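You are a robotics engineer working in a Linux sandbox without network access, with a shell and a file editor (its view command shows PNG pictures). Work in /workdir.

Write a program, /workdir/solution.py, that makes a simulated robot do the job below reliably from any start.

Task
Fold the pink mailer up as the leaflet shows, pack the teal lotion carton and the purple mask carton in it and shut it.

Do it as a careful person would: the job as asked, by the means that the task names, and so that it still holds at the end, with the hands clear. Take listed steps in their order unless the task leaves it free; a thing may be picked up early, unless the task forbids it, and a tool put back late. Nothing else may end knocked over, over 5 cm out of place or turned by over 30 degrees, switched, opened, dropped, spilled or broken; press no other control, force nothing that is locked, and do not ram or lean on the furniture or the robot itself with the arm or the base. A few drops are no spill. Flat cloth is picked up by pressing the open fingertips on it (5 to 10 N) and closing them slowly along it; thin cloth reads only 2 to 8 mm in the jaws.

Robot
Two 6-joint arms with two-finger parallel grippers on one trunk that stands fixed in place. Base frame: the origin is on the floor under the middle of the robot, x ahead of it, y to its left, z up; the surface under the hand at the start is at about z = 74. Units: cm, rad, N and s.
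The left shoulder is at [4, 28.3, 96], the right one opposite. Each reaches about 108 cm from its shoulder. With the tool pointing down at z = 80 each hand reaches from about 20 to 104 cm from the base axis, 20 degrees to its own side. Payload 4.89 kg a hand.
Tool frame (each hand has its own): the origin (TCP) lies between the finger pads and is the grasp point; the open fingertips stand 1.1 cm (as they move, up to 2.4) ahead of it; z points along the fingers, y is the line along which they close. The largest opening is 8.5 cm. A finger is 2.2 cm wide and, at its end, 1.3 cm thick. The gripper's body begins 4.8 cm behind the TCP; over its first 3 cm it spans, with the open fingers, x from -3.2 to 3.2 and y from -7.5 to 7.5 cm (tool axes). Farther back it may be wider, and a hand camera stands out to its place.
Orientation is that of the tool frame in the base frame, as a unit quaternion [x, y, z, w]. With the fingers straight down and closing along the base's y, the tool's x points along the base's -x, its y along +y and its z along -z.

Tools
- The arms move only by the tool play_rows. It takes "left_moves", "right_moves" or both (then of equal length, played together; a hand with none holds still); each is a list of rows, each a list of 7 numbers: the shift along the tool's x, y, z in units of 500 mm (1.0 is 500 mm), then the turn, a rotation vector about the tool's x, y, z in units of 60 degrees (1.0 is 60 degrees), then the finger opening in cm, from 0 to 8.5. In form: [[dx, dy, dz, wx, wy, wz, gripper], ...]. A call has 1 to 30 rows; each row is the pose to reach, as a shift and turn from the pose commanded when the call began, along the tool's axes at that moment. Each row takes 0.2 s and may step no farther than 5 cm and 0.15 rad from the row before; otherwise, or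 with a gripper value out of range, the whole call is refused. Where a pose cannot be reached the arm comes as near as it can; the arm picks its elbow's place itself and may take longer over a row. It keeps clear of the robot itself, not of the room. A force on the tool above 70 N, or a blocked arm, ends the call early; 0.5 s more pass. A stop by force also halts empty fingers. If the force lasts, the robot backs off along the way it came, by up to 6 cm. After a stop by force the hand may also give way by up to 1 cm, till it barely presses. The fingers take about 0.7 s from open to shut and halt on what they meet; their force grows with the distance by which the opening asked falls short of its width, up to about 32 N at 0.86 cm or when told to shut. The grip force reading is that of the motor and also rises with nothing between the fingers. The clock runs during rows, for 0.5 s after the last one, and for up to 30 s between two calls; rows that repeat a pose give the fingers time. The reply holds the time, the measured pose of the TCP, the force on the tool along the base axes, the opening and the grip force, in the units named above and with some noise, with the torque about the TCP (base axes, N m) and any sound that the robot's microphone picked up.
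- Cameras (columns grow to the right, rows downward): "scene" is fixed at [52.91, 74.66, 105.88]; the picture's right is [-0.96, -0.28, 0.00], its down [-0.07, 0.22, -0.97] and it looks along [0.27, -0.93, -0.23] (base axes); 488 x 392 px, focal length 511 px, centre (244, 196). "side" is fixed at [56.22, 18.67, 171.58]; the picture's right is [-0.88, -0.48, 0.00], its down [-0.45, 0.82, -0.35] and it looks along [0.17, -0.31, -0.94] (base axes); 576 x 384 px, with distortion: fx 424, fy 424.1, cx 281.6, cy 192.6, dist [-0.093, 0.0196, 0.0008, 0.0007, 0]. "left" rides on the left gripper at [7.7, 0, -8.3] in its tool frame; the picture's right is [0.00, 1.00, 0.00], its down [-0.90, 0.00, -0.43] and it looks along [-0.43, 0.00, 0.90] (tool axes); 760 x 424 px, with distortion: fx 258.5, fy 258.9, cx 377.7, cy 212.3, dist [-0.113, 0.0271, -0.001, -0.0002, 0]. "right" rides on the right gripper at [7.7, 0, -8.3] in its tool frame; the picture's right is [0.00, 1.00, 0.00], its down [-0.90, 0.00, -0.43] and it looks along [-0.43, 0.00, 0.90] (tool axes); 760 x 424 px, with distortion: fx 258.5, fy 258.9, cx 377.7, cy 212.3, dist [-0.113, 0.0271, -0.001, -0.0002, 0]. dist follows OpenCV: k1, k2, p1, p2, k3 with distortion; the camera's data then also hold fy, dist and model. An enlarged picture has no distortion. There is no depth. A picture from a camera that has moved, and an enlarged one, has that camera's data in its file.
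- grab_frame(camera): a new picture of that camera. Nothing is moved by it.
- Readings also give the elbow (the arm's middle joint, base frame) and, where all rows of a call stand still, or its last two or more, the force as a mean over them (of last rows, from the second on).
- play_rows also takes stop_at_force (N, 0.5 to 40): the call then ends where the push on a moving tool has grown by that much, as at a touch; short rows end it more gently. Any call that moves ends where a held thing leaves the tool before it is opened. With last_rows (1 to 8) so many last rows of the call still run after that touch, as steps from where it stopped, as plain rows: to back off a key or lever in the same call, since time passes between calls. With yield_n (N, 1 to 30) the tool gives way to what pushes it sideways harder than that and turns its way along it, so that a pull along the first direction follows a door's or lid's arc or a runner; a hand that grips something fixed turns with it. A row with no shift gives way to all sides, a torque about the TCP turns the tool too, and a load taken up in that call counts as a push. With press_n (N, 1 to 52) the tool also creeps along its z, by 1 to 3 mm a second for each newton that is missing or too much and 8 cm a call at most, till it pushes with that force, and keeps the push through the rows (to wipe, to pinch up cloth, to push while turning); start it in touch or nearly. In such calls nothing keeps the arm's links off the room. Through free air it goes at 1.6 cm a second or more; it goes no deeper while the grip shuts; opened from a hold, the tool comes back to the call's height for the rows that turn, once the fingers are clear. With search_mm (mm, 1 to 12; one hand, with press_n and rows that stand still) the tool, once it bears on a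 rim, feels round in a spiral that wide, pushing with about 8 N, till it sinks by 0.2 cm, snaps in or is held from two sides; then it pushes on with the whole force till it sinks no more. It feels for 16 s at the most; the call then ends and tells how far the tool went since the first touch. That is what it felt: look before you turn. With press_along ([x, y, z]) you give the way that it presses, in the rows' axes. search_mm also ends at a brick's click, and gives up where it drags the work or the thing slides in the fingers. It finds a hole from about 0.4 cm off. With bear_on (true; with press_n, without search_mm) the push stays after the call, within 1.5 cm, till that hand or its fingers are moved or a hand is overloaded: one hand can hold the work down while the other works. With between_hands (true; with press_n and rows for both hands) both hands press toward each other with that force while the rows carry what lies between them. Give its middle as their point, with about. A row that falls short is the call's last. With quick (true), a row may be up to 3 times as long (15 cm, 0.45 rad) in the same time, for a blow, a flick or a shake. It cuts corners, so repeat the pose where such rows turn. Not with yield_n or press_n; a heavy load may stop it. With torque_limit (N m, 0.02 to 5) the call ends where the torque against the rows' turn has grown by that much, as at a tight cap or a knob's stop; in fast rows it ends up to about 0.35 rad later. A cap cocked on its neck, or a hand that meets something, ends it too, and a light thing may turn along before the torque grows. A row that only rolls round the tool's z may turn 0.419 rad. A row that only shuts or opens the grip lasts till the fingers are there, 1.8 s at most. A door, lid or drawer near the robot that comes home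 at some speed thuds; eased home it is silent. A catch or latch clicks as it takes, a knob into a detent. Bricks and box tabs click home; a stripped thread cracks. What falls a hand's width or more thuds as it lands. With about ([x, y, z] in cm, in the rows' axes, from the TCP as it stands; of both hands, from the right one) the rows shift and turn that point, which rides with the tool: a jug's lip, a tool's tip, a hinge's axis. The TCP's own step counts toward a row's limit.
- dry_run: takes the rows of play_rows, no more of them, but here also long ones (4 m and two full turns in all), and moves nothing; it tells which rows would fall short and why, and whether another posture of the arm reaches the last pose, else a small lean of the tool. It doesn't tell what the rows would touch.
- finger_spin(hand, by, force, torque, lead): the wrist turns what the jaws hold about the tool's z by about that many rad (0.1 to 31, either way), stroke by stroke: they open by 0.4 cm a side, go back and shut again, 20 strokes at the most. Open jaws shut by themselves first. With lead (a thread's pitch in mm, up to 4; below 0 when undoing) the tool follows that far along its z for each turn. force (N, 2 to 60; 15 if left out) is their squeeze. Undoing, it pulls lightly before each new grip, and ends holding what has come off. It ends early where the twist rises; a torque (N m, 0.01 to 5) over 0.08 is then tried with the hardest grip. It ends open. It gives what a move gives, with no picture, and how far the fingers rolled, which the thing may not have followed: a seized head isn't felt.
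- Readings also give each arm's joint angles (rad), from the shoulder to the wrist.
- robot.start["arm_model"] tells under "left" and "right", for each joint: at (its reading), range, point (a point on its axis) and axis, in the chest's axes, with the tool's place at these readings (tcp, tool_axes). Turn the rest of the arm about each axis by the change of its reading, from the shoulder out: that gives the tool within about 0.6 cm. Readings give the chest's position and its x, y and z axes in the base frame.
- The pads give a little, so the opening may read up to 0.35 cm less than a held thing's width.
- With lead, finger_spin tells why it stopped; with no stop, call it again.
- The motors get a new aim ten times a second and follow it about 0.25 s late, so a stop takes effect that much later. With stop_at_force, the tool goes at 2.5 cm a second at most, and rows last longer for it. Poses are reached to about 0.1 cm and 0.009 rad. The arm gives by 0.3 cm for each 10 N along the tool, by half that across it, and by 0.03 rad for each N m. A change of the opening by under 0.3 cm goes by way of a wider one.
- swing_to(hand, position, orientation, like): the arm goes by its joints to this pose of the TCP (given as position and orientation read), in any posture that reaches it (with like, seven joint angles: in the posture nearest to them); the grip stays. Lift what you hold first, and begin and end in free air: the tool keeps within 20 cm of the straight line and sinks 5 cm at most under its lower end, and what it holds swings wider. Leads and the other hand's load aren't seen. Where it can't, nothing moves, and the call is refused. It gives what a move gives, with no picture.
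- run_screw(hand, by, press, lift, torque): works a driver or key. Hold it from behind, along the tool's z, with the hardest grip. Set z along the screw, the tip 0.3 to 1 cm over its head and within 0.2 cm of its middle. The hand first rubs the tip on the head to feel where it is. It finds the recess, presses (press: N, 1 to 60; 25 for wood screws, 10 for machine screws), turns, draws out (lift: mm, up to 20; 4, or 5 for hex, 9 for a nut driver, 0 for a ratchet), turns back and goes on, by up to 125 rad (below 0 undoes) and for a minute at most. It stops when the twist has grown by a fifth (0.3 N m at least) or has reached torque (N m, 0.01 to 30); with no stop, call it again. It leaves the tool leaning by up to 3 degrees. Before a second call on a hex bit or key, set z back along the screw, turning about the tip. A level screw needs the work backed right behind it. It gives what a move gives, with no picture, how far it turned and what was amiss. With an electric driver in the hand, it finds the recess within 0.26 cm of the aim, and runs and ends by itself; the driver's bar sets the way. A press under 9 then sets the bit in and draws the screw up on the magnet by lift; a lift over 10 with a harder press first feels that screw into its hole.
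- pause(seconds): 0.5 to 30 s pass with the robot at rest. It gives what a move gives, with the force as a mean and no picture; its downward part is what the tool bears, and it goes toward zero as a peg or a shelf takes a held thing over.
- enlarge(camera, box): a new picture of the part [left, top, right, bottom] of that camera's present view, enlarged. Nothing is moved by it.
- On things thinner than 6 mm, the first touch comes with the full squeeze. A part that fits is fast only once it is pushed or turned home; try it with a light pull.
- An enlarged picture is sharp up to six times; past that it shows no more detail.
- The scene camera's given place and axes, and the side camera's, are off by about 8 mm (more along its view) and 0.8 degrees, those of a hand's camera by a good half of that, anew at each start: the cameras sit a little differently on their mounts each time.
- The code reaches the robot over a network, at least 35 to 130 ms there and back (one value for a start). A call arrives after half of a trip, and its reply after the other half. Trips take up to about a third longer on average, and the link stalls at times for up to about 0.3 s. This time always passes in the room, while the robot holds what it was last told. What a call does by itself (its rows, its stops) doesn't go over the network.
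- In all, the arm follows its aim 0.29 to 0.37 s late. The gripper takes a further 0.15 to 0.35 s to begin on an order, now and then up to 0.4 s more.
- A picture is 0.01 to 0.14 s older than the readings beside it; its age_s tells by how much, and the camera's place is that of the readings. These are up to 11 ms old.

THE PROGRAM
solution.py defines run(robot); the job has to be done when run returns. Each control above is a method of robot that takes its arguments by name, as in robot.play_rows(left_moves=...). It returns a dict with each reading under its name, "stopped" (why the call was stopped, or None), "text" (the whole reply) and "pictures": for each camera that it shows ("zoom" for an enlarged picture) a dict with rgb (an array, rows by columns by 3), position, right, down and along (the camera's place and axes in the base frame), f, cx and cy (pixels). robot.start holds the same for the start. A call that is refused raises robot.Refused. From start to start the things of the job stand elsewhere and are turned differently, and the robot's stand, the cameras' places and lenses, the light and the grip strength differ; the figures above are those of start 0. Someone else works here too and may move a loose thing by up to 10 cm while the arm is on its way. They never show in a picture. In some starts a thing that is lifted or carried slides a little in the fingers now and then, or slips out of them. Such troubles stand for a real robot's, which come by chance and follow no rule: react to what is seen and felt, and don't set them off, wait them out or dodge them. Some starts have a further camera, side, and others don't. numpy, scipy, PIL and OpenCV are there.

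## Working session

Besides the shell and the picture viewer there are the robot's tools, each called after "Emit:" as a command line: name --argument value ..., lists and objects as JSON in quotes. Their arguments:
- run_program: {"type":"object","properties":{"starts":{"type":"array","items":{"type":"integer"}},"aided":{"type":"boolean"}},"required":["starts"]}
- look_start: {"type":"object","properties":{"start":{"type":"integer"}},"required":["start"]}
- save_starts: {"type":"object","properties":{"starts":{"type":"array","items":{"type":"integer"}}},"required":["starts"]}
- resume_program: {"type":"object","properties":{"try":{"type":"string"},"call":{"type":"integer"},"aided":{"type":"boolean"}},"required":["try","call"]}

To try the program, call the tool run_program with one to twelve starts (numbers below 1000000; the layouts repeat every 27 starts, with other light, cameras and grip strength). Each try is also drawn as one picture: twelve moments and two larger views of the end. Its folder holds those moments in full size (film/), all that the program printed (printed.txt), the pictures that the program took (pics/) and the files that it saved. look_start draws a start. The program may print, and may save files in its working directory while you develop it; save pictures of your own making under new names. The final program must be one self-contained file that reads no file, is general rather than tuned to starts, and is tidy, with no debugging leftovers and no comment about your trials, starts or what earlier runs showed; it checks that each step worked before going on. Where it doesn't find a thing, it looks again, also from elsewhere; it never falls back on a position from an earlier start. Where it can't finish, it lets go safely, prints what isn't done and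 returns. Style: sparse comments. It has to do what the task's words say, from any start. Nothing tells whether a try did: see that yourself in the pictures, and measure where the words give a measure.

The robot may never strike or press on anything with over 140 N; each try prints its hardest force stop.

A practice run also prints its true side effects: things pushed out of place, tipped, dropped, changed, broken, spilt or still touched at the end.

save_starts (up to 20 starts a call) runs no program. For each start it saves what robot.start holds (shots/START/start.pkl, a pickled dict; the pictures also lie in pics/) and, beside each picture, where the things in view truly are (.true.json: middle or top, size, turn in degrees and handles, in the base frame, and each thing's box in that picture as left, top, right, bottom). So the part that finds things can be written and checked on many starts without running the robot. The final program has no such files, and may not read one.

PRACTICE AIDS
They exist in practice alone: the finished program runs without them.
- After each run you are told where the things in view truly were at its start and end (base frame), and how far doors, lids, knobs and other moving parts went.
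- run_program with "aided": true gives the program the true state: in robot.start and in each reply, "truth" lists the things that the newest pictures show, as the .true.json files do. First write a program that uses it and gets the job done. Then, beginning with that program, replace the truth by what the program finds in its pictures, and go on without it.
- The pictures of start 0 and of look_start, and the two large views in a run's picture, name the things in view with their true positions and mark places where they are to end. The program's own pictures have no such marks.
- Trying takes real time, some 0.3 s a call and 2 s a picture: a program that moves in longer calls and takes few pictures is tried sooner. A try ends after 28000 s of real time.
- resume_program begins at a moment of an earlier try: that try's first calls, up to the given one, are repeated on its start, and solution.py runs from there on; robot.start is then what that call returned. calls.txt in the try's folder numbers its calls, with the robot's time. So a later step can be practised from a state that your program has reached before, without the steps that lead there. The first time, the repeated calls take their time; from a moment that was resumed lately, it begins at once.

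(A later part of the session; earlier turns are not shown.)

```bash
cd /workdir && ls && wc -l dev/*.py && cat mk.sh
```

```text
__pycache__
chk.py
ck2.py
dev
geo.py
last.sh
lay.py
lg.sh
m.png
m1.png
m1_1.png
m1_2.png
m2.png
mk.sh
mock.py
mont.py
o27.py
ortho.py
pics
reach.py
runs
shots
solution.py
start0
summ.py
t1.py
t2.py
t3.py
t4.py
tb.py
vt.py
     6 dev/aid.py
   215 dev/core.py
    73 dev/dbg.py
    27 dev/e1.py
    14 dev/e2.py
    39 dev/e3.py
    17 dev/e4.py
    37 dev/e5.py
    28 dev/e6.py
    41 dev/e7.py
    33 dev/e8.py
   655 dev/job.py
    23 dev/kin.py
    76 dev/lib0.py
    12 dev/main.py
    18 dev/p1.py
    14 dev/s1.py
    10 dev/s2.py
   299 dev/see.py
   311 dev/steps.py
   311 dev/steps_old.py
  2259 total
#!/bin/bash
# mk.sh FIRST LAST [job.pkl] -> debug build ; mk.sh final
cd /workdir
if [ "$1" = final ]; then cat dev/core.py dev/see.py dev/job.py > solution.py; else
cat dev/core.py dev/see.py dev/job.py dev/dbg.py > solution.py
python3 - "$@" >> solution.py <<'P'
import sys,zlib
a=sys.argv; print(f'FIRST,LAST={a[1]},{a[2]}')
print('import zlib; RESUME=zlib.decompress(%r)'%zlib.compress(open(a[3],'rb').read()) if len(a)>3 else 'RESUME=None')
P
fi
python3 -m py_compile solution.py
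```

```bash
cd /workdir && cat dev/core.py
```

```text
import re

import cv2
import numpy as np
from scipy.spatial.transform import Rotation as Rot

HANDS = ('left', 'right')
HAND = {-1: 'left', 1: 'right'}
UP = np.array([0., 0., 1.])
DOWN = np.diag([-1., 1., -1.])
SHUT, OPEN = 0., 8.5
CARD = .24


class Trouble(Exception):
    pass


def vec(*v):
    return np.array(v, float)


def unit(v):
    return np.asarray(v, float) / np.linalg.norm(v)


def sin(deg):
    return np.sin(np.radians(deg))


def cos(deg):
    return np.cos(np.radians(deg))


def wrap(deg):
    return (deg + 180) % 360 - 180


def rotv(v):
    return cv2.Rodrigues(np.asarray(v, float))[0]


def rz(deg):
    return rotv([0, 0, np.radians(deg)])


def turn_between(a, b):
    return Rot.from_matrix(a.T @ b).as_rotvec()


def split(R):
    """Tool orientation as a lean vector and a roll from straight down."""
    axis = np.cross(UP, -R[:, 2])
    size = np.linalg.norm(axis)
    lean = axis / size * np.arctan2(size, -R[2, 2]) if size > 1e-9 else np.zeros(3)
    Z = rotv(-lean) @ R @ DOWN
    return np.r_[lean[:2], np.arctan2(Z[1, 0], Z[0, 0])]


def join(a):
    return rotv([a[0], a[1], 0]) @ rotv([0, 0, a[2]]) @ DOWN


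def tip_length(grip):
    return np.sqrt(5.7 ** 2 - max(grip / 2 - .68, 0) ** 2) - 3.31


def tip(point, R, grip=SHUT):
    """Pose that puts the middle of the fingertips at the point."""
    return point - R[:, 2] * tip_length(grip), R, grip


def against(point, normal, R, grip=SHUT):
    """Pose in which the fingertips just touch the face with this outward normal."""
    x, y, z = np.abs(normal @ R)
    return tip(point + normal * (1.1 * x + grip / 2 * y + max(.75 * y, 1.3 * y - .6 * z)), R, grip)


def shifted(pose, by):
    return pose[0] + by, pose[1], pose[2]


def backed(pose, by):
    return shifted(pose, -by * pose[1][:, 2])


def swung(pose, pivot, axis, deg):
    R = rotv(axis * np.radians(deg))
    return pivot + R @ (pose[0] - pivot), R @ pose[1], pose[2]


def as_row(start, pose):
    shift, turn = (pose[0] - start[0]) @ start[1] / 50, turn_between(start[1], pose[1]) / np.radians(60)
    return [float(v) for v in (*shift, *turn, np.clip(pose[2], SHUT, OPEN))]


class Place:
    """Frame on the table: x to the right (mirrored for side -1), y ahead, z up."""

    def __init__(self, origin, yaw=-90., side=1):
        self.origin, self.yaw, self.side = np.asarray(origin, float), yaw, side
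        self.axes = rz(yaw) @ np.diag([side, 1., 1.])

    def on(self, side):
        return Place(self.origin, self.yaw, side)

    def at(self, *p):
        return self.origin + self.axes @ vec(*p)

    def dir(self, *v):
        return self.axes @ vec(*v)

    def local(self, p):
        return (np.asarray(p) - self.origin) @ self.axes

    def tool(self, toward=0., lean=0., roll=0.):
        """Tool leaning toward an azimuth; at roll 0 its camera is on the near side, at 90 toward +x."""
        axis = np.cross(UP, self.dir(cos(toward), sin(toward), 0))
        return rotv(axis * np.radians(lean)) @ rz(self.yaw + 90 + self.side * roll) @ DOWN


class Arms:
    def __init__(self, robot):
        self.robot, self.last = robot, robot.start
        self.aim = {}
        for h in HANDS:
            grip = self.opening(h)
            self.aim[h] = (*self.pose(h), min(grip, OPEN) if grip > .45 else SHUT)

    def pose(self, h):
        return vec(*self.last[h + '_position']), Rot.from_quat(self.last[h + '_orientation']).as_matrix()

    def opening(self, h):
        return self.last[h + '_opening']

    def force(self, h):
        return vec(*self.last.get(h + '_mean force', self.last[h + '_ft_force']))

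    def rows(self, ways, step, turn):
        now = {h: self.aim[h] for h in ways}
        rows = {h: [] for h in ways}
        for k in range(max(map(len, ways.values()))):
            goal = {h: w[min(k, len(w) - 1)] for h, w in ways.items()}
            ends = {h: (split(now[h][1]), split(goal[h][1])) for h in ways}
            n = max(max(np.linalg.norm(goal[h][0] - now[h][0]) / step, np.linalg.norm(b - a) * 1.15 / turn)
                    for h, (a, b) in ends.items())
            n = max(1, int(np.ceil(n - 1e-6)))
            for h, (a, b) in ends.items():
                (p, _, g), (q, _, e) = now[h], goal[h]
                rows[h] += [(p + (q - p) * t, join(a + (b - a) * t), g + (e - g) * t) for t in np.arange(1, n + 1) / n]
            now = goal
        return rows

    def move(self, ways, step=3.5, turn=.14, settle=0, carrying=False, **options):
        """Play waypoints (position, orientation, opening) per hand; returns why it stopped, if it did."""
        rows = {h: r + r[-1:] * settle for h, r in self.rows(ways, step, turn).items()}
        while any(rows.values()):
            moves = {h + '_moves': [as_row(self.aim[h], pose) for pose in r[:30]] for h, r in rows.items()}
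            self.last = reply = self.robot.play_rows(**moves, **options)
            stopped, played = reply['stopped'], max(map(len, moves.values()))
            if stopped:
                row = re.search(r'row (\d+)', stopped)
                played = min(played, int(row.group(1))) if row else played
            elif any('out of reach' in key for key in reply):
                stopped = 'out of reach'
            for h, r in rows.items():
                goal = r[played - 1]
                self.aim[h] = (*self.pose(h), goal[2]) if stopped or 'press_n' in options else goal
            if stopped and (carrying or 'left the tool' not in stopped):
                return stopped
            if stopped:
                rows = self.rows({h: r[played - 1:] for h, r in rows.items()}, step * 1.01, turn * 1.01)
            else:
                rows = {h: r[played:] for h, r in rows.items()}

    def run(self, ways, **options):
        stopped = self.move(ways, **options)
        if stopped:
            raise Trouble(f'a move was stopped: {stopped}')

    def go(self, h, *way, **options):
        self.run({h: way}, **options)

    def both(self, left, right, **options):
        self.run({'left': left, 'right': right}, **options)

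    def touch(self, h, *way, newtons=3, step=.35):
        return bool(self.move({h: way}, step=step, stop_at_force=newtons))

    def ease(self, h, *way, newtons=5):
        """Move slowly through what should be free air."""
        if self.touch(h, *way, newtons=newtons, step=1):
            raise Trouble(f'the {h} hand met something unexpected')

    def reaches(self, h, *way):
        rows = self.rows({h: way}, 60, .8)[h]
        try:
            return 'every row is in reach' in self.robot.dry_run(**{h + '_moves': [as_row(self.aim[h], r) for r in rows]})['text']
        except self.robot.Refused:
            return False

    def grip(self, h, opening):
        self.go(h, (*self.aim[h][:2], opening), settle=1)
        return self.opening(h)

    def shift(self, h, by, **options):
        return self.go(h, shifted(self.aim[h], by), **options)

    def wait(self, seconds):
        self.last = self.robot.pause(seconds=seconds)

    def bear(self, h, newtons):
        """Press straight down and keep pressing."""
        along = [float(v) for v in -UP @ self.aim[h][1]]
        self.go(h, self.aim[h], settle=6, press_n=newtons, press_along=along, bear_on=True)
```

```bash
cd /workdir && cat dev/see.py
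```

```text
def mirrored(half):
    return half + [(-x, y) for x, y in half[::-1]]


def mailer_panels():
    """Name: (parent, point on the crease, way out from it, outline in the flat blank)."""
    panels = {
        'base': (None, None, None, mirrored([(8.82, -5.15), (8.82, 5.15)])),
        'front': ('base', (0, -5.15), (0, -1), mirrored([(8.6, -5.15), (8.6, -11.27), (1.2, -11.27), (.4, -10.4)])),
        'back': ('base', (0, 5.15), (0, 1), mirrored([(8.6, 5.15), (8.6, 11.3)])),
        'lid': ('back', (0, 11.24), (0, 1), mirrored([(7.8, 11.24), (7.8, 21.25)])),
        'flap': ('lid', (0, 21.2), (0, 1), mirrored([(7.35, 21.2), (7.3, 24.9), (7., 25.7), (6.4, 26.25), (5.5, 26.5)]))}
    ear = [(8.49, 5.5), (12.9, 5.5), (13.3, 5.9), (13.3, 9.5), (10.8, 10.9), (8.49, 11.1)]
    wing = [(7.7, 11.45), (9.1, 11.75), (10.4, 12.6), (11.7, 13.95), (12.95, 15.7), (12.95, 18.65), (7.7, 20.55)]
    for side, name in HAND.items():
        for part, parent, outline in (
                ('front ear', 'front', [(x, -y) for x, y in ear]), ('back ear', 'back', ear), ('wing', 'lid', wing),
                ('outer', 'base', [(8.82, -5.27), (15, -5.27), (15, 5.27), (8.82, 5.27)]),
                ('top', name + ' outer', [(14.92, -4.92), (15.6, -4.92), (15.6, 4.92), (14.92, 4.92)]),
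                ('inner', name + ' top', [(15.6, -4.92), (21.47, -4.62), (21.47, 4.62), (15.6, 4.92)])):
            panels[f'{name} {part}'] = parent, (side * outline[0][0], 0), (side, 0), [(side * x, y) for x, y in outline]
    return panels


PANELS = mailer_panels()


class Shape:
    """Flat faces whose place follows from a state: x, y, z, yaw, pitch, roll and crease angles."""

    def __init__(self, colour, thickness=0.):
        self.colour, self.thickness = colour, thickness
        faces = self.faces({})
        self.first = np.cumsum([0] + [len(f) for f in faces[:-1]])
        marks = [(k, first + i, first + (i + 1) % len(face), t)
                 for k, (face, first) in enumerate(zip(faces, self.first)) for i in range(len(face))
                 for t in np.linspace(0, 1, int(np.linalg.norm(face[(i + 1) % len(face)] - face[i]) / .45) + 1, endpoint=False)]
        self.face, self.start, self.end, self.part = (np.array(column) for column in zip(*marks))

    def corners(self, state):
        R = rz(state['yaw']) @ rotv(np.radians([state.get('roll', 0), state.get('pitch', 0), 0]))
        return np.vstack(self.faces(state)) @ R.T + vec(state['x'], state['y'], state['z'])

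    def rim(self, state):
        corners = self.corners(state)
        return corners[self.start] + self.part[:, None] * (corners[self.end] - corners[self.start])

    def skin(self, state, view):
        """Shift from each rim point to the surface that the camera sees, and the rim's direction."""
        corners = self.corners(state)
        a, b, c = (corners[self.first + i] for i in range(3))
        normals = np.cross(b - a, c - a)
        normals *= (np.sign(((view.position - a) * normals).sum(1)) / np.linalg.norm(normals, axis=1))[:, None]
        return normals[self.face] * self.thickness / 2, corners[self.end] - corners[self.start]

    def silhouette(self, pixels, size, scale=1):
        mask = np.zeros([n * scale for n in size], np.uint8)
        fixed = np.round(((np.clip(pixels, -999, 1999) + .5) * scale - .5) * 8).astype(np.int32)
        for k in range(len(self.first)):
            cv2.fillPoly(mask, [fixed[self.face == k]], 1, shift=3)
        return mask


class Mailer(Shape):
    def frames(self, state):
        frames = {}
        for name, (parent, point, way, _) in PANELS.items():
            R, t = frames[parent] if parent else (np.eye(3), UP * CARD / 2)
            if state.get(name):
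                fold, pivot = rotv(vec(way[1], -way[0], 0) * np.radians(state[name])), vec(*point, 0)
                R, t = R @ fold, R @ (pivot - fold @ pivot) + t
            frames[name] = R, t
        return frames

    def faces(self, state):
        return [np.array(PANELS[name][3]) @ R[:, :2].T + t for name, (R, t) in self.frames(state).items()]

    def point(self, state, panel, x, y):
        """Where a point of the flat blank has gone."""
        R, t = self.frames(state)[panel]
        return place_of(state).at(*(R @ vec(x, y, 0) + t))


class Carton(Shape):
    def __init__(self, name, colour, lean, *size):
        self.name, self.lean, self.size, self.width = name, lean, vec(*size), size[1]
        super().__init__(colour)

    def faces(self, state):
        ring = np.array([(1, 1, 0), (-1, 1, 0), (-1, -1, 0), (1, -1, 0)]) * self.size / 2
        low, high = ring, ring + UP * self.size[2]
        return [high] + [np.array([low[i - 1], low[i], high[i], high[i - 1]]) for i in range(4)]


MAILER = Mailer('pink', CARD)
TEAL = Carton('teal lotion carton', 'teal', 10, 9, 5, 1.8)
PURPLE = Carton('purple mask carton', 'purple', 0, 11, 3.4, 1.9)


def place_of(state):
    return Place([state['x'], state['y'], state['z']], state['yaw'])


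def state_of(place):
    return dict(zip('xyz', map(float, place.origin)), yaw=place.yaw)


def ramp(x, low, high):
    return np.clip((x - low) / (high - low), 0, 1).astype(np.float32)


def sample(image, pixels, outside=0.):
    flat = pixels.reshape(-1, pixels.shape[-2], 2).astype(np.float32)
    return np.vstack([cv2.remap(image, rows, None, cv2.INTER_LINEAR, borderValue=outside)
                      for rows in np.array_split(flat, len(flat) // 30000 + 1)]).reshape(pixels.shape[:-1])


class Camera:
    def __init__(self):
        self.mount, self.white = np.zeros(6), None


class View:
    def __init__(self, picture, camera):
        self.camera, self.position = camera, vec(*picture['position'])
        self.axes = np.array([picture['right'], picture['down'], picture['along']], float).T
        self.lens = picture['f'], picture.get('fy', picture['f']), picture['cx'], picture['cy'], *picture.get('dist', [0] * 5)
        rgb = cv2.GaussianBlur(picture['rgb'].astype(np.float32), (0, 0), .6)
        if camera.white is None:
            tint = np.log((rgb + 8) / (rgb[..., 1:2] + 8))
            grey = (np.abs(tint).max(2) < .22) & (rgb[..., 1] > np.median(rgb[..., 1]))
            camera.white = np.median(rgb[grey], axis=0)
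        r, g, b = cv2.split(rgb / camera.white)
        self.light, self.red, self.blue = (r + g + b) / 3, np.log((r + .05) / (g + .05)), np.log((b + .05) / (g + .05))
        dark = cv2.morphologyEx((np.maximum(np.maximum(r, g), b) < .3).astype(np.uint8), cv2.MORPH_OPEN, np.ones((7, 7)))
        dark &= (np.abs(self.red) < .3) & (np.abs(self.blue) < .3)
        self.hidden = cv2.dilate(cv2.morphologyEx(dark, cv2.MORPH_CLOSE, np.ones((15, 15))), np.ones((5, 5))).astype(np.float32)
        self.colours = {
            'pink': (ramp(self.red, .1, .2) * ramp(self.red, .95, .8) * ramp(self.blue, .34, .24), r - g),
            'teal': (ramp(self.red, -.25, -.55) * ramp(np.abs(self.blue), .4, .3), (g - r) / (self.light + .6)),
            'purple': (ramp(self.blue - .3 * np.abs(self.red), .12, .3) * ramp(self.red, -.05, .05), (b - g) / (self.light + .6))}

    def project(self, points):
        fx, fy, cx, cy, k1, k2, p1, p2, k3 = self.lens
        mount = self.camera.mount
        axes, origin = self.axes @ rotv(mount[3:]), self.position + self.axes @ mount[:3]
        x, y, z = np.moveaxis((points - origin.astype(points.dtype)) @ axes.astype(points.dtype), -1, 0)
        z = np.maximum(z, .35 * np.hypot(x, y) + 1e-3)
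        x, y = x / z, y / z
        r = x * x + y * y
        k = 1 + r * (k1 + r * (k2 + r * k3)) + 2 * (p1 * y + p2 * x)
        return np.stack([fx * (x * k + p2 * r) + cx, fy * (y * k + p1 * r) + cy], -1)

    def votes(self, colour):
        return (2 * self.colours[colour][0] - 1) * (1 - self.hidden)


def border(shape, state, view):
    """Rim points on the outline of the shape in this view, with their pixels and outward normals."""
    skin, along = shape.skin(state, view)
    rim = shape.rim(state) + skin
    pixels = view.project(rim)
    normals = (view.project(rim + .01 * along) - pixels) @ [[0, 1], [-1, 0]]
    normals /= np.linalg.norm(normals, axis=1)[:, None] + 1e-9
    mask = shape.silhouette(pixels, view.hidden.shape, 3)

    def covered(by):
        return sample(mask, (pixels + by * normals)[None] * 3 + 1, 1)[0] > 0

    normals[covered(.9)] *= -1
    keep = np.flatnonzero(covered(-2.5) & ~covered(.9) & ~covered(3.5) & (shape.part > 0))
    return keep, skin[keep], pixels[keep], normals[keep]


def edges(shape, state, view, reach):
    """Where the colour really ends, along the normals of the shape's outline."""
    keep, skin, pixels, normals = border(shape, state, view)
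    if not len(keep):
        return keep, skin, pixels, normals, 0
    steps = np.arange(-reach - 3, reach + 3.1, .5)
    lines = pixels[:, None] + steps[:, None] * normals[:, None]
    member, level = (sample(image, lines) for image in view.colours[shape.colour])
    hidden = sample(view.hidden, lines, 1)
    fall = level[:, 4:-8] - level[:, 8:-4]
    fits = (member[:, 1:-11] > .5) & (member[:, 11:-1] < .5) & (hidden[:, 1:-11] + hidden[:, 11:-1] == 0)
    best = np.argmax(fall * fits * (1 - .5 * np.abs(steps[6:-6]) / reach), axis=1)
    near = np.abs(np.arange(fall.shape[1]) - best[:, None]) <= 3
    weights = np.maximum(fall - .4 * (fall * near).max(1)[:, None], 0) * near + 1e-9
    found = pixels + normals * (weights @ steps[6:-6] / weights.sum(1))[:, None]
    good = fits[np.arange(len(best)), best]
    return keep[good], skin[good], found[good], normals[good], (hidden[:, np.abs(steps) < 3].max(1) == 0).sum()


def fit(shape, views, guess, spread, calibrate=False, reaches=(12, 8, 6, 4, 3, 3)):
    """Refine the entries of the state named in spread; also gives the share of the outline that matches."""
    names, cameras = list(spread), list({id(v.camera): v.camera for v in views}.values()) if calibrate else []
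    sigma = np.r_[[spread[n] for n in names], np.tile([.5, .5, .5, .01, .01, .01], len(cameras))]
    prior = np.r_[[guess.get(n, 0) for n in names], np.zeros(6 * len(cameras))]
    now = np.zeros(len(sigma))

    def state_at(scaled):
        values = prior + scaled * sigma
        for camera, mount in zip(cameras, values[len(names):].reshape(-1, 6)):
            camera.mount = mount
        return {**guess, **dict(zip(names, map(float, values)))}

    def misses(scaled):
        rim = shape.rim(state_at(scaled))
        return np.concatenate([((view.project(rim[keep] + skin) - found) * normals).sum(1)
                               for view, (keep, skin, found, normals, _) in zip(views, seen)])

    for reach in reaches:
        seen = [edges(shape, state_at(now), view, reach) for view in views]
        miss = misses(now)
        slopes = np.column_stack([(misses(now + 1e-3 * e) - miss) / 1e-3 for e in np.eye(len(now))])
        step = np.zeros(len(now))
        for _ in range(4):
            weights = .2 / (1 + ((miss + slopes @ step) / (reach / 5)) ** 2)
            step = -np.linalg.solve(slopes.T * weights @ slopes + np.eye(len(now)), slopes.T @ (weights * miss) + now)
        now += step
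    matched = (np.abs(misses(now)) < 1.5).sum()
    return state_at(now), matched / max(sum(s[-1] for s in seen), 40)


def search(shape, views, state, xs, ys, yaws):
    """Coarse place of a shape: its colour just inside the outline and none just outside."""
    grid = np.stack(np.meshgrid(xs, ys, 0.), -1).reshape(-1, 1, 3).astype(np.float32)
    score, local = np.zeros((len(yaws), len(grid))), {**state, 'x': 0, 'y': 0, 'yaw': 0}
    rim = shape.rim(local)
    for view in views:
        keep, _, pixels, normals = border(shape, state, view)
        pick = slice(None, None, len(keep) // 70 + 1)
        keep, normals, placed = keep[pick], normals[pick], shape.rim(state)[keep[pick]]
        ray = placed - view.position
        ray /= np.linalg.norm(ray, axis=1)[:, None]
        out = normals @ view.axes[:, :2].T
        out -= ray * (out[:, 2] / np.minimum(ray[:, 2], -.3))[:, None]
        out = 1.2 * out / np.linalg.norm(out, axis=1)[:, None] @ rz(state['yaw'])
        points, signs = np.vstack([rim[keep] - out, rim[keep] + out]), np.repeat([1., -1.], len(keep))
        votes = cv2.GaussianBlur(view.votes(shape.colour), (0, 0), 2)
        for k, yaw in enumerate(yaws if len(keep) else ()):
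            score[k] += sample(votes, view.project(grid + (points @ rz(yaw).T).astype(np.float32))) @ signs / len(signs)
    k, i = np.unravel_index(score.argmax(), score.shape)
    return {**state, 'x': float(grid[i, 0, 0]), 'y': float(grid[i, 0, 1]), 'yaw': float(yaws[k])}


def agreement(shape, views, state):
    """Area in square cm by which the shape's colour outweighs other colours within its outline."""
    rim, total = shape.rim(state), 0.
    for view in views:
        mask = shape.silhouette(view.project(rim), view.hidden.shape)
        total += view.votes(shape.colour)[mask > 0].sum() * (np.linalg.norm(rim.mean(0) - view.position) / view.lens[0]) ** 2
    return total


def table_edge(views, top):
    """The table's near edge: a step in colour that runs across the robot's front in every view."""
    xs = np.arange(40, 85, .1)
    grid = np.stack(np.meshgrid(xs, np.arange(-45, 45, .5), top), -1)[:, :, 0]
    score = np.zeros(len(xs) - 8)
    for view in views:
        pixels = view.project(grid)
        masked = sample(np.maximum(view.hidden, view.colours['pink'][0]), pixels, 1) > .3
        planes = np.stack([sample(p, pixels) for p in (np.log(view.light + .05), 2 * view.red, 2 * view.blue)], -1)
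        steps = np.ma.array(np.linalg.norm(planes[:, 8:] - planes[:, :-8], axis=2), mask=masked[:, 8:] | masked[:, :-8])
        score += np.log(np.where(steps.count(0) > 50, np.ma.median(steps, 0).filled(0), 0) + .03)
    score = np.maximum(score - np.median(score), 0)
    near = np.abs(xs[4:-4] - xs[4:-4][score.argmax()]) < .9
    weights = np.maximum(score - .6 * score.max(), 0) * near
    return float(xs[4:-4] @ weights / weights.sum()) if score.max() > .5 * len(views) else None


class Plan:
    """Map of the table in half-centimetre cells."""
    grid = np.stack(np.meshgrid(np.arange(40, 115, .5), np.arange(-75, 75, .5)), -1)
    x, y = grid[..., 0], grid[..., 1]

    @classmethod
    def cells(cls, points):
        return (points[..., :2] - cls.grid[0, 0]) * 2

    @classmethod
    def cover(cls, shape, state):
        return shape.silhouette(cls.cells(shape.rim(state)), cls.x.shape) > 0

    @staticmethod
    def distance(mask):
        return cv2.distanceTransform((~mask).astype(np.uint8), cv2.DIST_L2, 5) / 2

    @classmethod
    def clutter(cls, views, top, known):
        """Cells that no view shows as bare table, apart from the known things."""
        bare = cls.distance(known) < 2
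        for view in views:
            plain = (np.abs(view.red) < .16) & (np.abs(view.blue) < .16) & (view.light > .5)
            bare |= sample(plain.astype(np.float32), view.project(np.dstack([cls.grid, 0 * cls.x + top]))) > .5
        return cv2.morphologyEx((~bare).astype(np.uint8), cv2.MORPH_OPEN, np.ones((3, 3))) > 0
```

```bash
cd /workdir && sed -n 1,340p dev/job.py
```

```text
SURVEY = [((22, 62, 37), (-90, 10, 0)), ((22, 76, 34), (0, 0, 90)), ((22, 76, 34), (0, 0, -90))]
SECOND_SURVEY = [((36, 60, 40), (-90, 15, 0)), ((13, 64, 41), (-90, 15, 0)), ((34, 72, 37), (0, 0, 90))]
PRESS_POINTS = [(18.5, 0), (-18.5, 0), (12, 0), (-12, 0), (0, -8.5), (6, -8.5), (-6, -8.5), (0, 23.5),
                (5, 18.5), (-5, 18.5), (0, 13), (6, 8), (-6, 8), (6, 0), (-6, 0)]
MIDDLE = (0, 4.5, 0)
FREE = {'x': 9, 'y': 9, 'yaw': 20}
ROLLED = {'outer': 90, 'top': 84, 'inner': 96, 'front ear': 90, 'back ear': 90}


def within_reach(side, p):
    return np.hypot(p[0] - 4, p[1] + 28.3 * side) < 91


def on_side(side, angles):
    return {f'{HAND[side]} {part}': angle for part, angle in angles.items()}


def looseness(state):
    """How far each entry of the mailer's state may be from what is expected."""
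    spread = dict(FREE)
    for wall in ('front', 'back'):
        if state.get(wall):
            spread[wall] = 8
            spread.update({f'{h} {wall} ear': 12 for h in HANDS if not state.get(h + ' outer')})
    if state.get('back'):
        spread.update({part: 12 if abs(state.get(part, 0)) > 20 else 2 for part in ('lid', 'flap', 'left wing', 'right wing')})
    spread.update({h + ' outer': 4 for h in HANDS if state.get(h + ' outer')})
    return spread


def near(a, b, distance, angle):
    return np.linalg.norm((a.origin - b.origin)[:2]) < distance and abs(wrap(a.yaw - b.yaw)) < angle


class Job:
    def __init__(self, robot):
        self.robot, self.arms = robot, Arms(robot)
        self.cameras = {h: Camera() for h in HANDS}
        self.top, self.spot, self.mailer, self.cartons = 74., None, None, {}

    # Looking

    def look(self, *hands):
        return [View(self.robot.grab_frame(camera=h)['pictures'][h], self.cameras[h]) for h in hands or HANDS]

    def tour(self, stops):
        views, floor = [], Place([0, 0, self.top])
        for point, lean in stops:
            self.arms.both(*([tip(floor.on(side).at(*point), floor.on(side).tool(*lean))] for side in HAND), step=4.5, settle=2)
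            views += self.look()
        return views

    def survey(self):
        """Find the blank, calibrate both hand cameras on its outline, then find the rest."""
        anywhere = {'x': 78, 'y': 0, 'z': self.top, 'yaw': 0}
        for stops in (SURVEY, SECOND_SURVEY, SURVEY):
            views = self.tour(stops)
            for camera in self.cameras.values():
                camera.mount = np.zeros(6)
            guess = search(MAILER, views, anywhere, np.arange(52, 102, 2.5), np.arange(-40, 41, 2.5), np.arange(0, 360, 10))
            self.mailer, quality = fit(MAILER, views, guess, FREE, calibrate=True)
            self.edge = table_edge(views, self.top)
            if quality > .65 and self.edge:
                break
        else:
            raise Trouble('the flat mailer or the table edge is not found')
        known = Plan.cover(MAILER, self.mailer)
        for carton in (TEAL, PURPLE):
            self.cartons[carton] = anywhere
            self.find_carton(carton, views)
            known |= Plan.cover(carton, self.cartons[carton])
        self.clutter = Plan.clutter(views, self.top, known) & (Plan.x > self.edge + 1)
        blocked = Plan.y[self.clutter & (Plan.x < self.edge + 28) & (Plan.distance(known) > 4)]
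        right, left = blocked[blocked < -15].max(initial=-75), blocked[blocked > 15].min(initial=75)
        centre = np.clip(0, right + 41, left - 41) if left - right > 82 else (left + right) / 2
        self.spot = Place([self.edge + 7.6, centre, self.top], -90)
        self.reversed = Place([max(self.edge + 12.5, 69), centre, self.top], 90)

    def see_carton(self, carton, views, radius):
        state = self.cartons[carton]
        for wide in (False, True):
            if wide:
                xs, ys = (np.arange(max(state[k] - radius, a), min(state[k] + radius, b), 1.5) for k, a, b in (('x', 50, 112), ('y', -62, 62)))
                state = search(carton, views, state, xs, ys, np.arange(0, 180, 15))
            found, quality = fit(carton, views, state, FREE, reaches=(9, 6, 4, 3, 3))
            if quality > .45 and agreement(carton, views, found) > 12:
                self.cartons[carton] = found
                return True
        return False

    def find_carton(self, carton, views):
        if not (self.see_carton(carton, views, 70) or any(self.see_carton(carton, self.tour(s), 70) for s in (SECOND_SURVEY, SURVEY))):
            raise Trouble(f'the {carton.name} is not found')

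    def see_mailer(self, views, options=({},), radius=14):
        """Fit each set of crease angles and keep the one that the pictures bear out, the first if in doubt."""
        for wide in (False, True):
            fits = []
            for option in options:
                guess = {**self.mailer, **option}
                if wide:
                    steps = np.arange(-radius, radius + 1, 2.)
                    guess = search(MAILER, views, guess, guess['x'] + steps, guess['y'] + steps, guess['yaw'] + np.arange(-48, 49, 6))
                state, quality = fit(MAILER, views, guess, looseness(guess))
                fits.append((agreement(MAILER, views, state) + 4 * (not fits), quality, state))
            _, quality, state = max(fits, key=lambda f: f[0])
            if quality > .55:
                self.mailer = state
                return True
        return False

    def locate(self, *options):
        """Stand by and find the mailer; from elsewhere if that fails."""
        self.stand_by()
        self.views = self.look()
        if not self.see_mailer(self.views, options or ({},)):
            self.views = self.tour(SECOND_SURVEY)
            self.stand_by()
            if not self.see_mailer(self.views, options or ({},), 24):
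                raise Trouble('the mailer is not found in the shape expected')
        return place_of(self.mailer)

    def confirm(self, *hands):
        """The mailer's place once it is held; it must not have been moved since the last look."""
        before = place_of(self.mailer)
        if not self.see_mailer(self.look(*hands)):
            return before
        if not near(before, place_of(self.mailer), 1.6, 6):
            raise Trouble('the mailer has moved')
        return place_of(self.mailer)

    # Common moves

    def stand_by(self):
        frames = [self.spot.on(side) for side in HAND]
        self.arms.both(*([tip(f.at(25, -8, 22), f.tool(-20, 25))] for f in frames), settle=2)

    def retreat(self):
        """Let go and back both hands out along their fingers, then up."""
        arms = self.arms
        for hand in sorted(HANDS, key=lambda h: -arms.aim[h][0][2]):
            p, R = arms.pose(hand)
            arms.aim[hand] = p, R, arms.aim[hand][2]
            if .1 < arms.opening(hand) < 6:
                arms.move({hand: [(p, R, max(arms.opening(hand) + 1, 2.5))]}, settle=2)
            out = backed(arms.aim[hand], 7)
            arms.move({hand: [out, shifted(out, UP * np.clip(self.top + 26 - out[0][2], 0, 16))]}, step=2)

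    def persist(self, what, step, done, tries=3):
        for _ in range(tries):
            try:
                step()
            except Trouble as trouble:
                print(f'{what}: {trouble}')
                self.retreat()
            if done():
                return
        raise Trouble(f'could not {what}')

    # Cartons

    def grasps(self, carton, state, leans):
        for lean in leans:
            for yaw in sorted((wrap(state['yaw']), wrap(state['yaw'] + 180)), key=abs):
                for side in sorted(HAND, key=lambda s: s * state['y']):
                    if abs(yaw) < 125:
                        yield HAND[side], yaw, lean

    def grasp_pose(self, carton, state, yaw, lean):
        frame = place_of({**state, 'yaw': yaw - 90})
        return tip(frame.at(0, -max(lean - 15, 0) / 8, .35 + 1.1 * sin(lean)), frame.tool(-90, lean), carton.width)

    def choose_grasp(self, carton, state, leans):
        for hand, yaw, lean in self.grasps(carton, state, leans):
            pose = self.grasp_pose(carton, state, yaw, lean)
            if self.arms.reaches(hand, shifted(pose, 9 * UP), pose):
                return hand, yaw, lean

    def pick(self, carton, leans):
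        """Take the carton across its width; gives the hand and the tool's lean."""
        arms, wide = self.arms, min(carton.width + 3, OPEN)
        state = self.cartons[carton]
        grasp = self.choose_grasp(carton, state, leans)
        if not grasp:
            raise Trouble(f'the {carton.name} is out of reach')
        hand, yaw, lean = grasp
        pose = (*self.grasp_pose(carton, state, yaw, lean)[:2], wide)
        arms.go(hand, shifted(pose, UP * 20 - 5 * vec(1, 0, 0)), shifted(pose, 9 * UP), settle=2)
        self.see_carton(carton, self.look(hand), 14)
        now = self.cartons[carton]
        yaw += (now['yaw'] - yaw + 90) % 180 - 90
        if np.hypot(now['x'] - state['x'], now['y'] - state['y']) > 2 or abs(yaw - grasp[1]) > 15:
            raise Trouble(f'the {carton.name} has moved')
        pose = (*self.grasp_pose(carton, now, yaw, lean)[:2], wide)
        arms.go(hand, shifted(pose, 3 * UP), step=2.5)
        arms.ease(hand, pose)
        if abs(arms.grip(hand, carton.width - 1) - carton.width) > .55:
            arms.grip(hand, wide)
            raise Trouble(f'the {carton.name} is not in the fingers')
        arms.shift(hand, 3.5 * UP, step=1.5, carrying=True)
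        return hand, lean

    def work_zone(self):
        """Table cells over which the blank and the fingers will pass."""
        x, y = Plan.x - self.edge, Plan.y - self.spot.origin[1]
        zone = (np.abs(y) < 36) & (x < 12) | (np.hypot(x - 9.5, y) < 24.5)
        blank = place_of(self.mailer)
        for _ in range(8):
            way = self.plan_stroke(blank)[0]
            for blank in way:
                zone |= Plan.cover(MAILER, state_of(blank))
            if near(blank, self.reversed, 1, 2):
                break
        return zone

    def park(self, carton, zone):
        arms, state = self.arms, self.cartons[carton]
        room = np.minimum(Plan.distance(zone) - 1.5, Plan.distance(self.clutter) - 5.5)
        for other in set(self.cartons) - {carton}:
            room = np.minimum(room, Plan.distance(Plan.cover(other, self.cartons[other])) - 4)
        spots = [{**state, 'x': self.edge + x, 'y': y, 'yaw': 0} for x in range(12, 27, 2) for y in range(-58, 59, 2)]
        spots.sort(key=lambda s: np.hypot(s['x'] - state['x'], s['y'] - state['y']) - 30 * min(room[Plan.cover(carton, s)].min(), 0))
        hand, lean = self.pick(carton, (carton.lean, 20, 30))
        spot = next((s for s in spots[:12] if arms.reaches(hand, self.grasp_pose(carton, s, 0, min(lean, carton.lean)))), spots[0])
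        pose = (*self.grasp_pose(carton, spot, 0, lean)[:2], arms.aim[hand][2])
        arms.go(hand, shifted(pose, 3.5 * UP), shifted(pose, 1.5 * UP), step=2.5, carrying=True)
        arms.touch(hand, pose)
        self.cartons[carton] = spot
        arms.grip(hand, carton.width + 2)
        arms.shift(hand, 14 * UP)

    def clear_way(self):
        """Move aside each carton that is in the way or too far off to be taken for packing."""
        for carton in self.cartons:
            def clear():
                state = self.cartons[carton]
                return (Plan.distance(self.work_zone())[Plan.cover(carton, state)].min() > .5
                        and self.choose_grasp(carton, state, [carton.lean]))

            def moved():
                self.locate()
                self.find_carton(carton, self.views)
                return clear()

            if not clear():
                self.persist(f'move the {carton.name} aside', lambda: self.park(carton, self.work_zone()), moved, 4)

    def put_in(self, carton):
        """The teal carton goes on the floor against the back wall, the purple one across it."""
        arms = self.arms
        hand, _ = self.pick(carton, [carton.lean])
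        side, grip = -1 if hand == 'left' else 1, arms.aim[hand][2]
        y, z, lean, roll = (.4, .78, 10, 0) if carton is TEAL else (-.5, 4.1, 20, 90)

        def at(frame, x, y, z):
            return (*tip(frame.at(x, y, z), frame.tool(-90, lean, roll), carton.width)[:2], grip)

        frame = place_of(self.mailer).on(side)
        arms.go(hand, at(frame, 23, -1, 4.5), at(frame, 17, -1, 8.3), step=2.5, settle=2, carrying=True)
        self.see_mailer(self.look(HAND[-side]))
        frame = place_of(self.mailer).on(side)
        arms.go(hand, at(frame, 17, -1, 8.3), at(frame, 0, -1, 8.3), at(frame, 0, y, 7.8), step=2, carrying=True)
        arms.touch(hand, at(frame, 0, y, z), step=.6)
        if arms.pose(hand)[0][2] > at(frame, 0, y, z + .9)[0][2]:
            raise Trouble(f'the {carton.name} does not go in')
        arms.grip(hand, carton.width + 1)
        arms.go(hand, backed(arms.aim[hand], 2), backed(arms.aim[hand], 12), step=2)

    def is_inside(self, carton, box):
        frame = box.on(-1 if box.origin[1] > 0 else 1)
        hand = HAND[frame.side]
        self.arms.go(hand, tip(frame.at(2, 1, 26), frame.tool(-90, 10)), settle=2)
        view, = self.look(hand)
        x, y = np.meshgrid(np.arange(-7.75, 8, .5), np.arange(-4.75, 5, .5))
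        opening = box.origin + np.dstack([x, y, 0 * x + 6.2]) @ box.axes.T
        return sample(view.colours[carton.colour][0], view.project(opening)).sum() / 4 > 6

    def pack(self, carton):
        def packed():
            if self.is_inside(carton, self.locate()):
                return True
            self.find_carton(carton, self.views)

        self.see_carton(carton, self.views, 14)
        self.persist(f'pack the {carton.name}', lambda: self.put_in(carton), packed, 4)
        del self.cartons[carton]

    # Moving the mailer

    def plan_stroke(self, blank):
        """Largest part of the way to the edge that two fingertips pressed on the blank can slide it."""
        start, end, turn = blank.at(*MIDDLE), self.reversed.at(*MIDDLE), wrap(self.reversed.yaw - blank.yaw)
        if np.linalg.norm(end - start) > 5 and abs(turn) > 15:
            turn = 0.
        best = None
        for part in np.linspace(1, .1, 10):
            if abs(turn * part) > 62:
                continue
            way = []
            for t in np.linspace(0, part, 9):
                yaw = blank.yaw + turn * t
                way.append(Place(start + (end - start) * t - rz(yaw) @ MIDDLE, yaw))
            tracks = [np.array([w.at(x, y, CARD) for w in way]) for x, y in PRESS_POINTS]
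            tracks = [t for t in tracks if t[:, 0].min() > self.edge + 2.5 and t[:, 0].max() < self.edge + 30]
            for a in [t for t in tracks if all(within_reach(-1, p) for p in t)]:
                for b in [t for t in tracks if all(within_reach(1, p) for p in t)]:
                    span = np.linalg.norm(a[0] - b[0])
                    score = part * min(span, 34) ** 1.5 + .01 * span
                    if (a - b)[:, 1].min() > 15 and (best is None or score > best[0]):
                        best = score, way, (a, b), turn * part
        if best is None:
            raise Trouble('the blank is out of reach')
        return best[1:]

    def slide(self):
        arms = self.arms
        way, tracks, turn = self.plan_stroke(place_of(self.mailer))
        ways = []
        for side, track in zip(HAND, tracks):
            rolls = np.linspace(-turn / 2, turn / 2, len(track)) * side
            ways.append([against(p, UP, self.spot.on(side).tool(-45, 24, r)) for p, r in zip(track, rolls)])
        arms.both(*([shifted(w[0], 9 * UP), shifted(w[0], 2.3 * UP)] for w in ways), settle=2)
        arms.both(*([arms.aim[h]] for h in HANDS), settle=9, press_n=7)
        self.confirm()
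        slips = [arms.aim[h][0] - w[0][0] for h, w in zip(HANDS, ways)]
        arms.both(*([shifted(p, d) for p in w[1:]] for w, d in zip(ways, slips)), step=1, press_n=7)
        self.mailer.update(state_of(way[-1]))
        arms.both(*([shifted(arms.aim[h], rise * UP) for rise in (.8, 1.8, 10)] for h in HANDS))

    def bring_to_edge(self):
        def in_place():
            blank = self.locate()
            off = blank.origin - self.reversed.origin
            for carton in self.cartons:
                self.see_carton(carton, self.views, 12)
            return abs(wrap(blank.yaw - self.reversed.yaw)) < 6 and abs(off[0]) < 1.5 and abs(off[1]) < 2.5

        def stroke():
```

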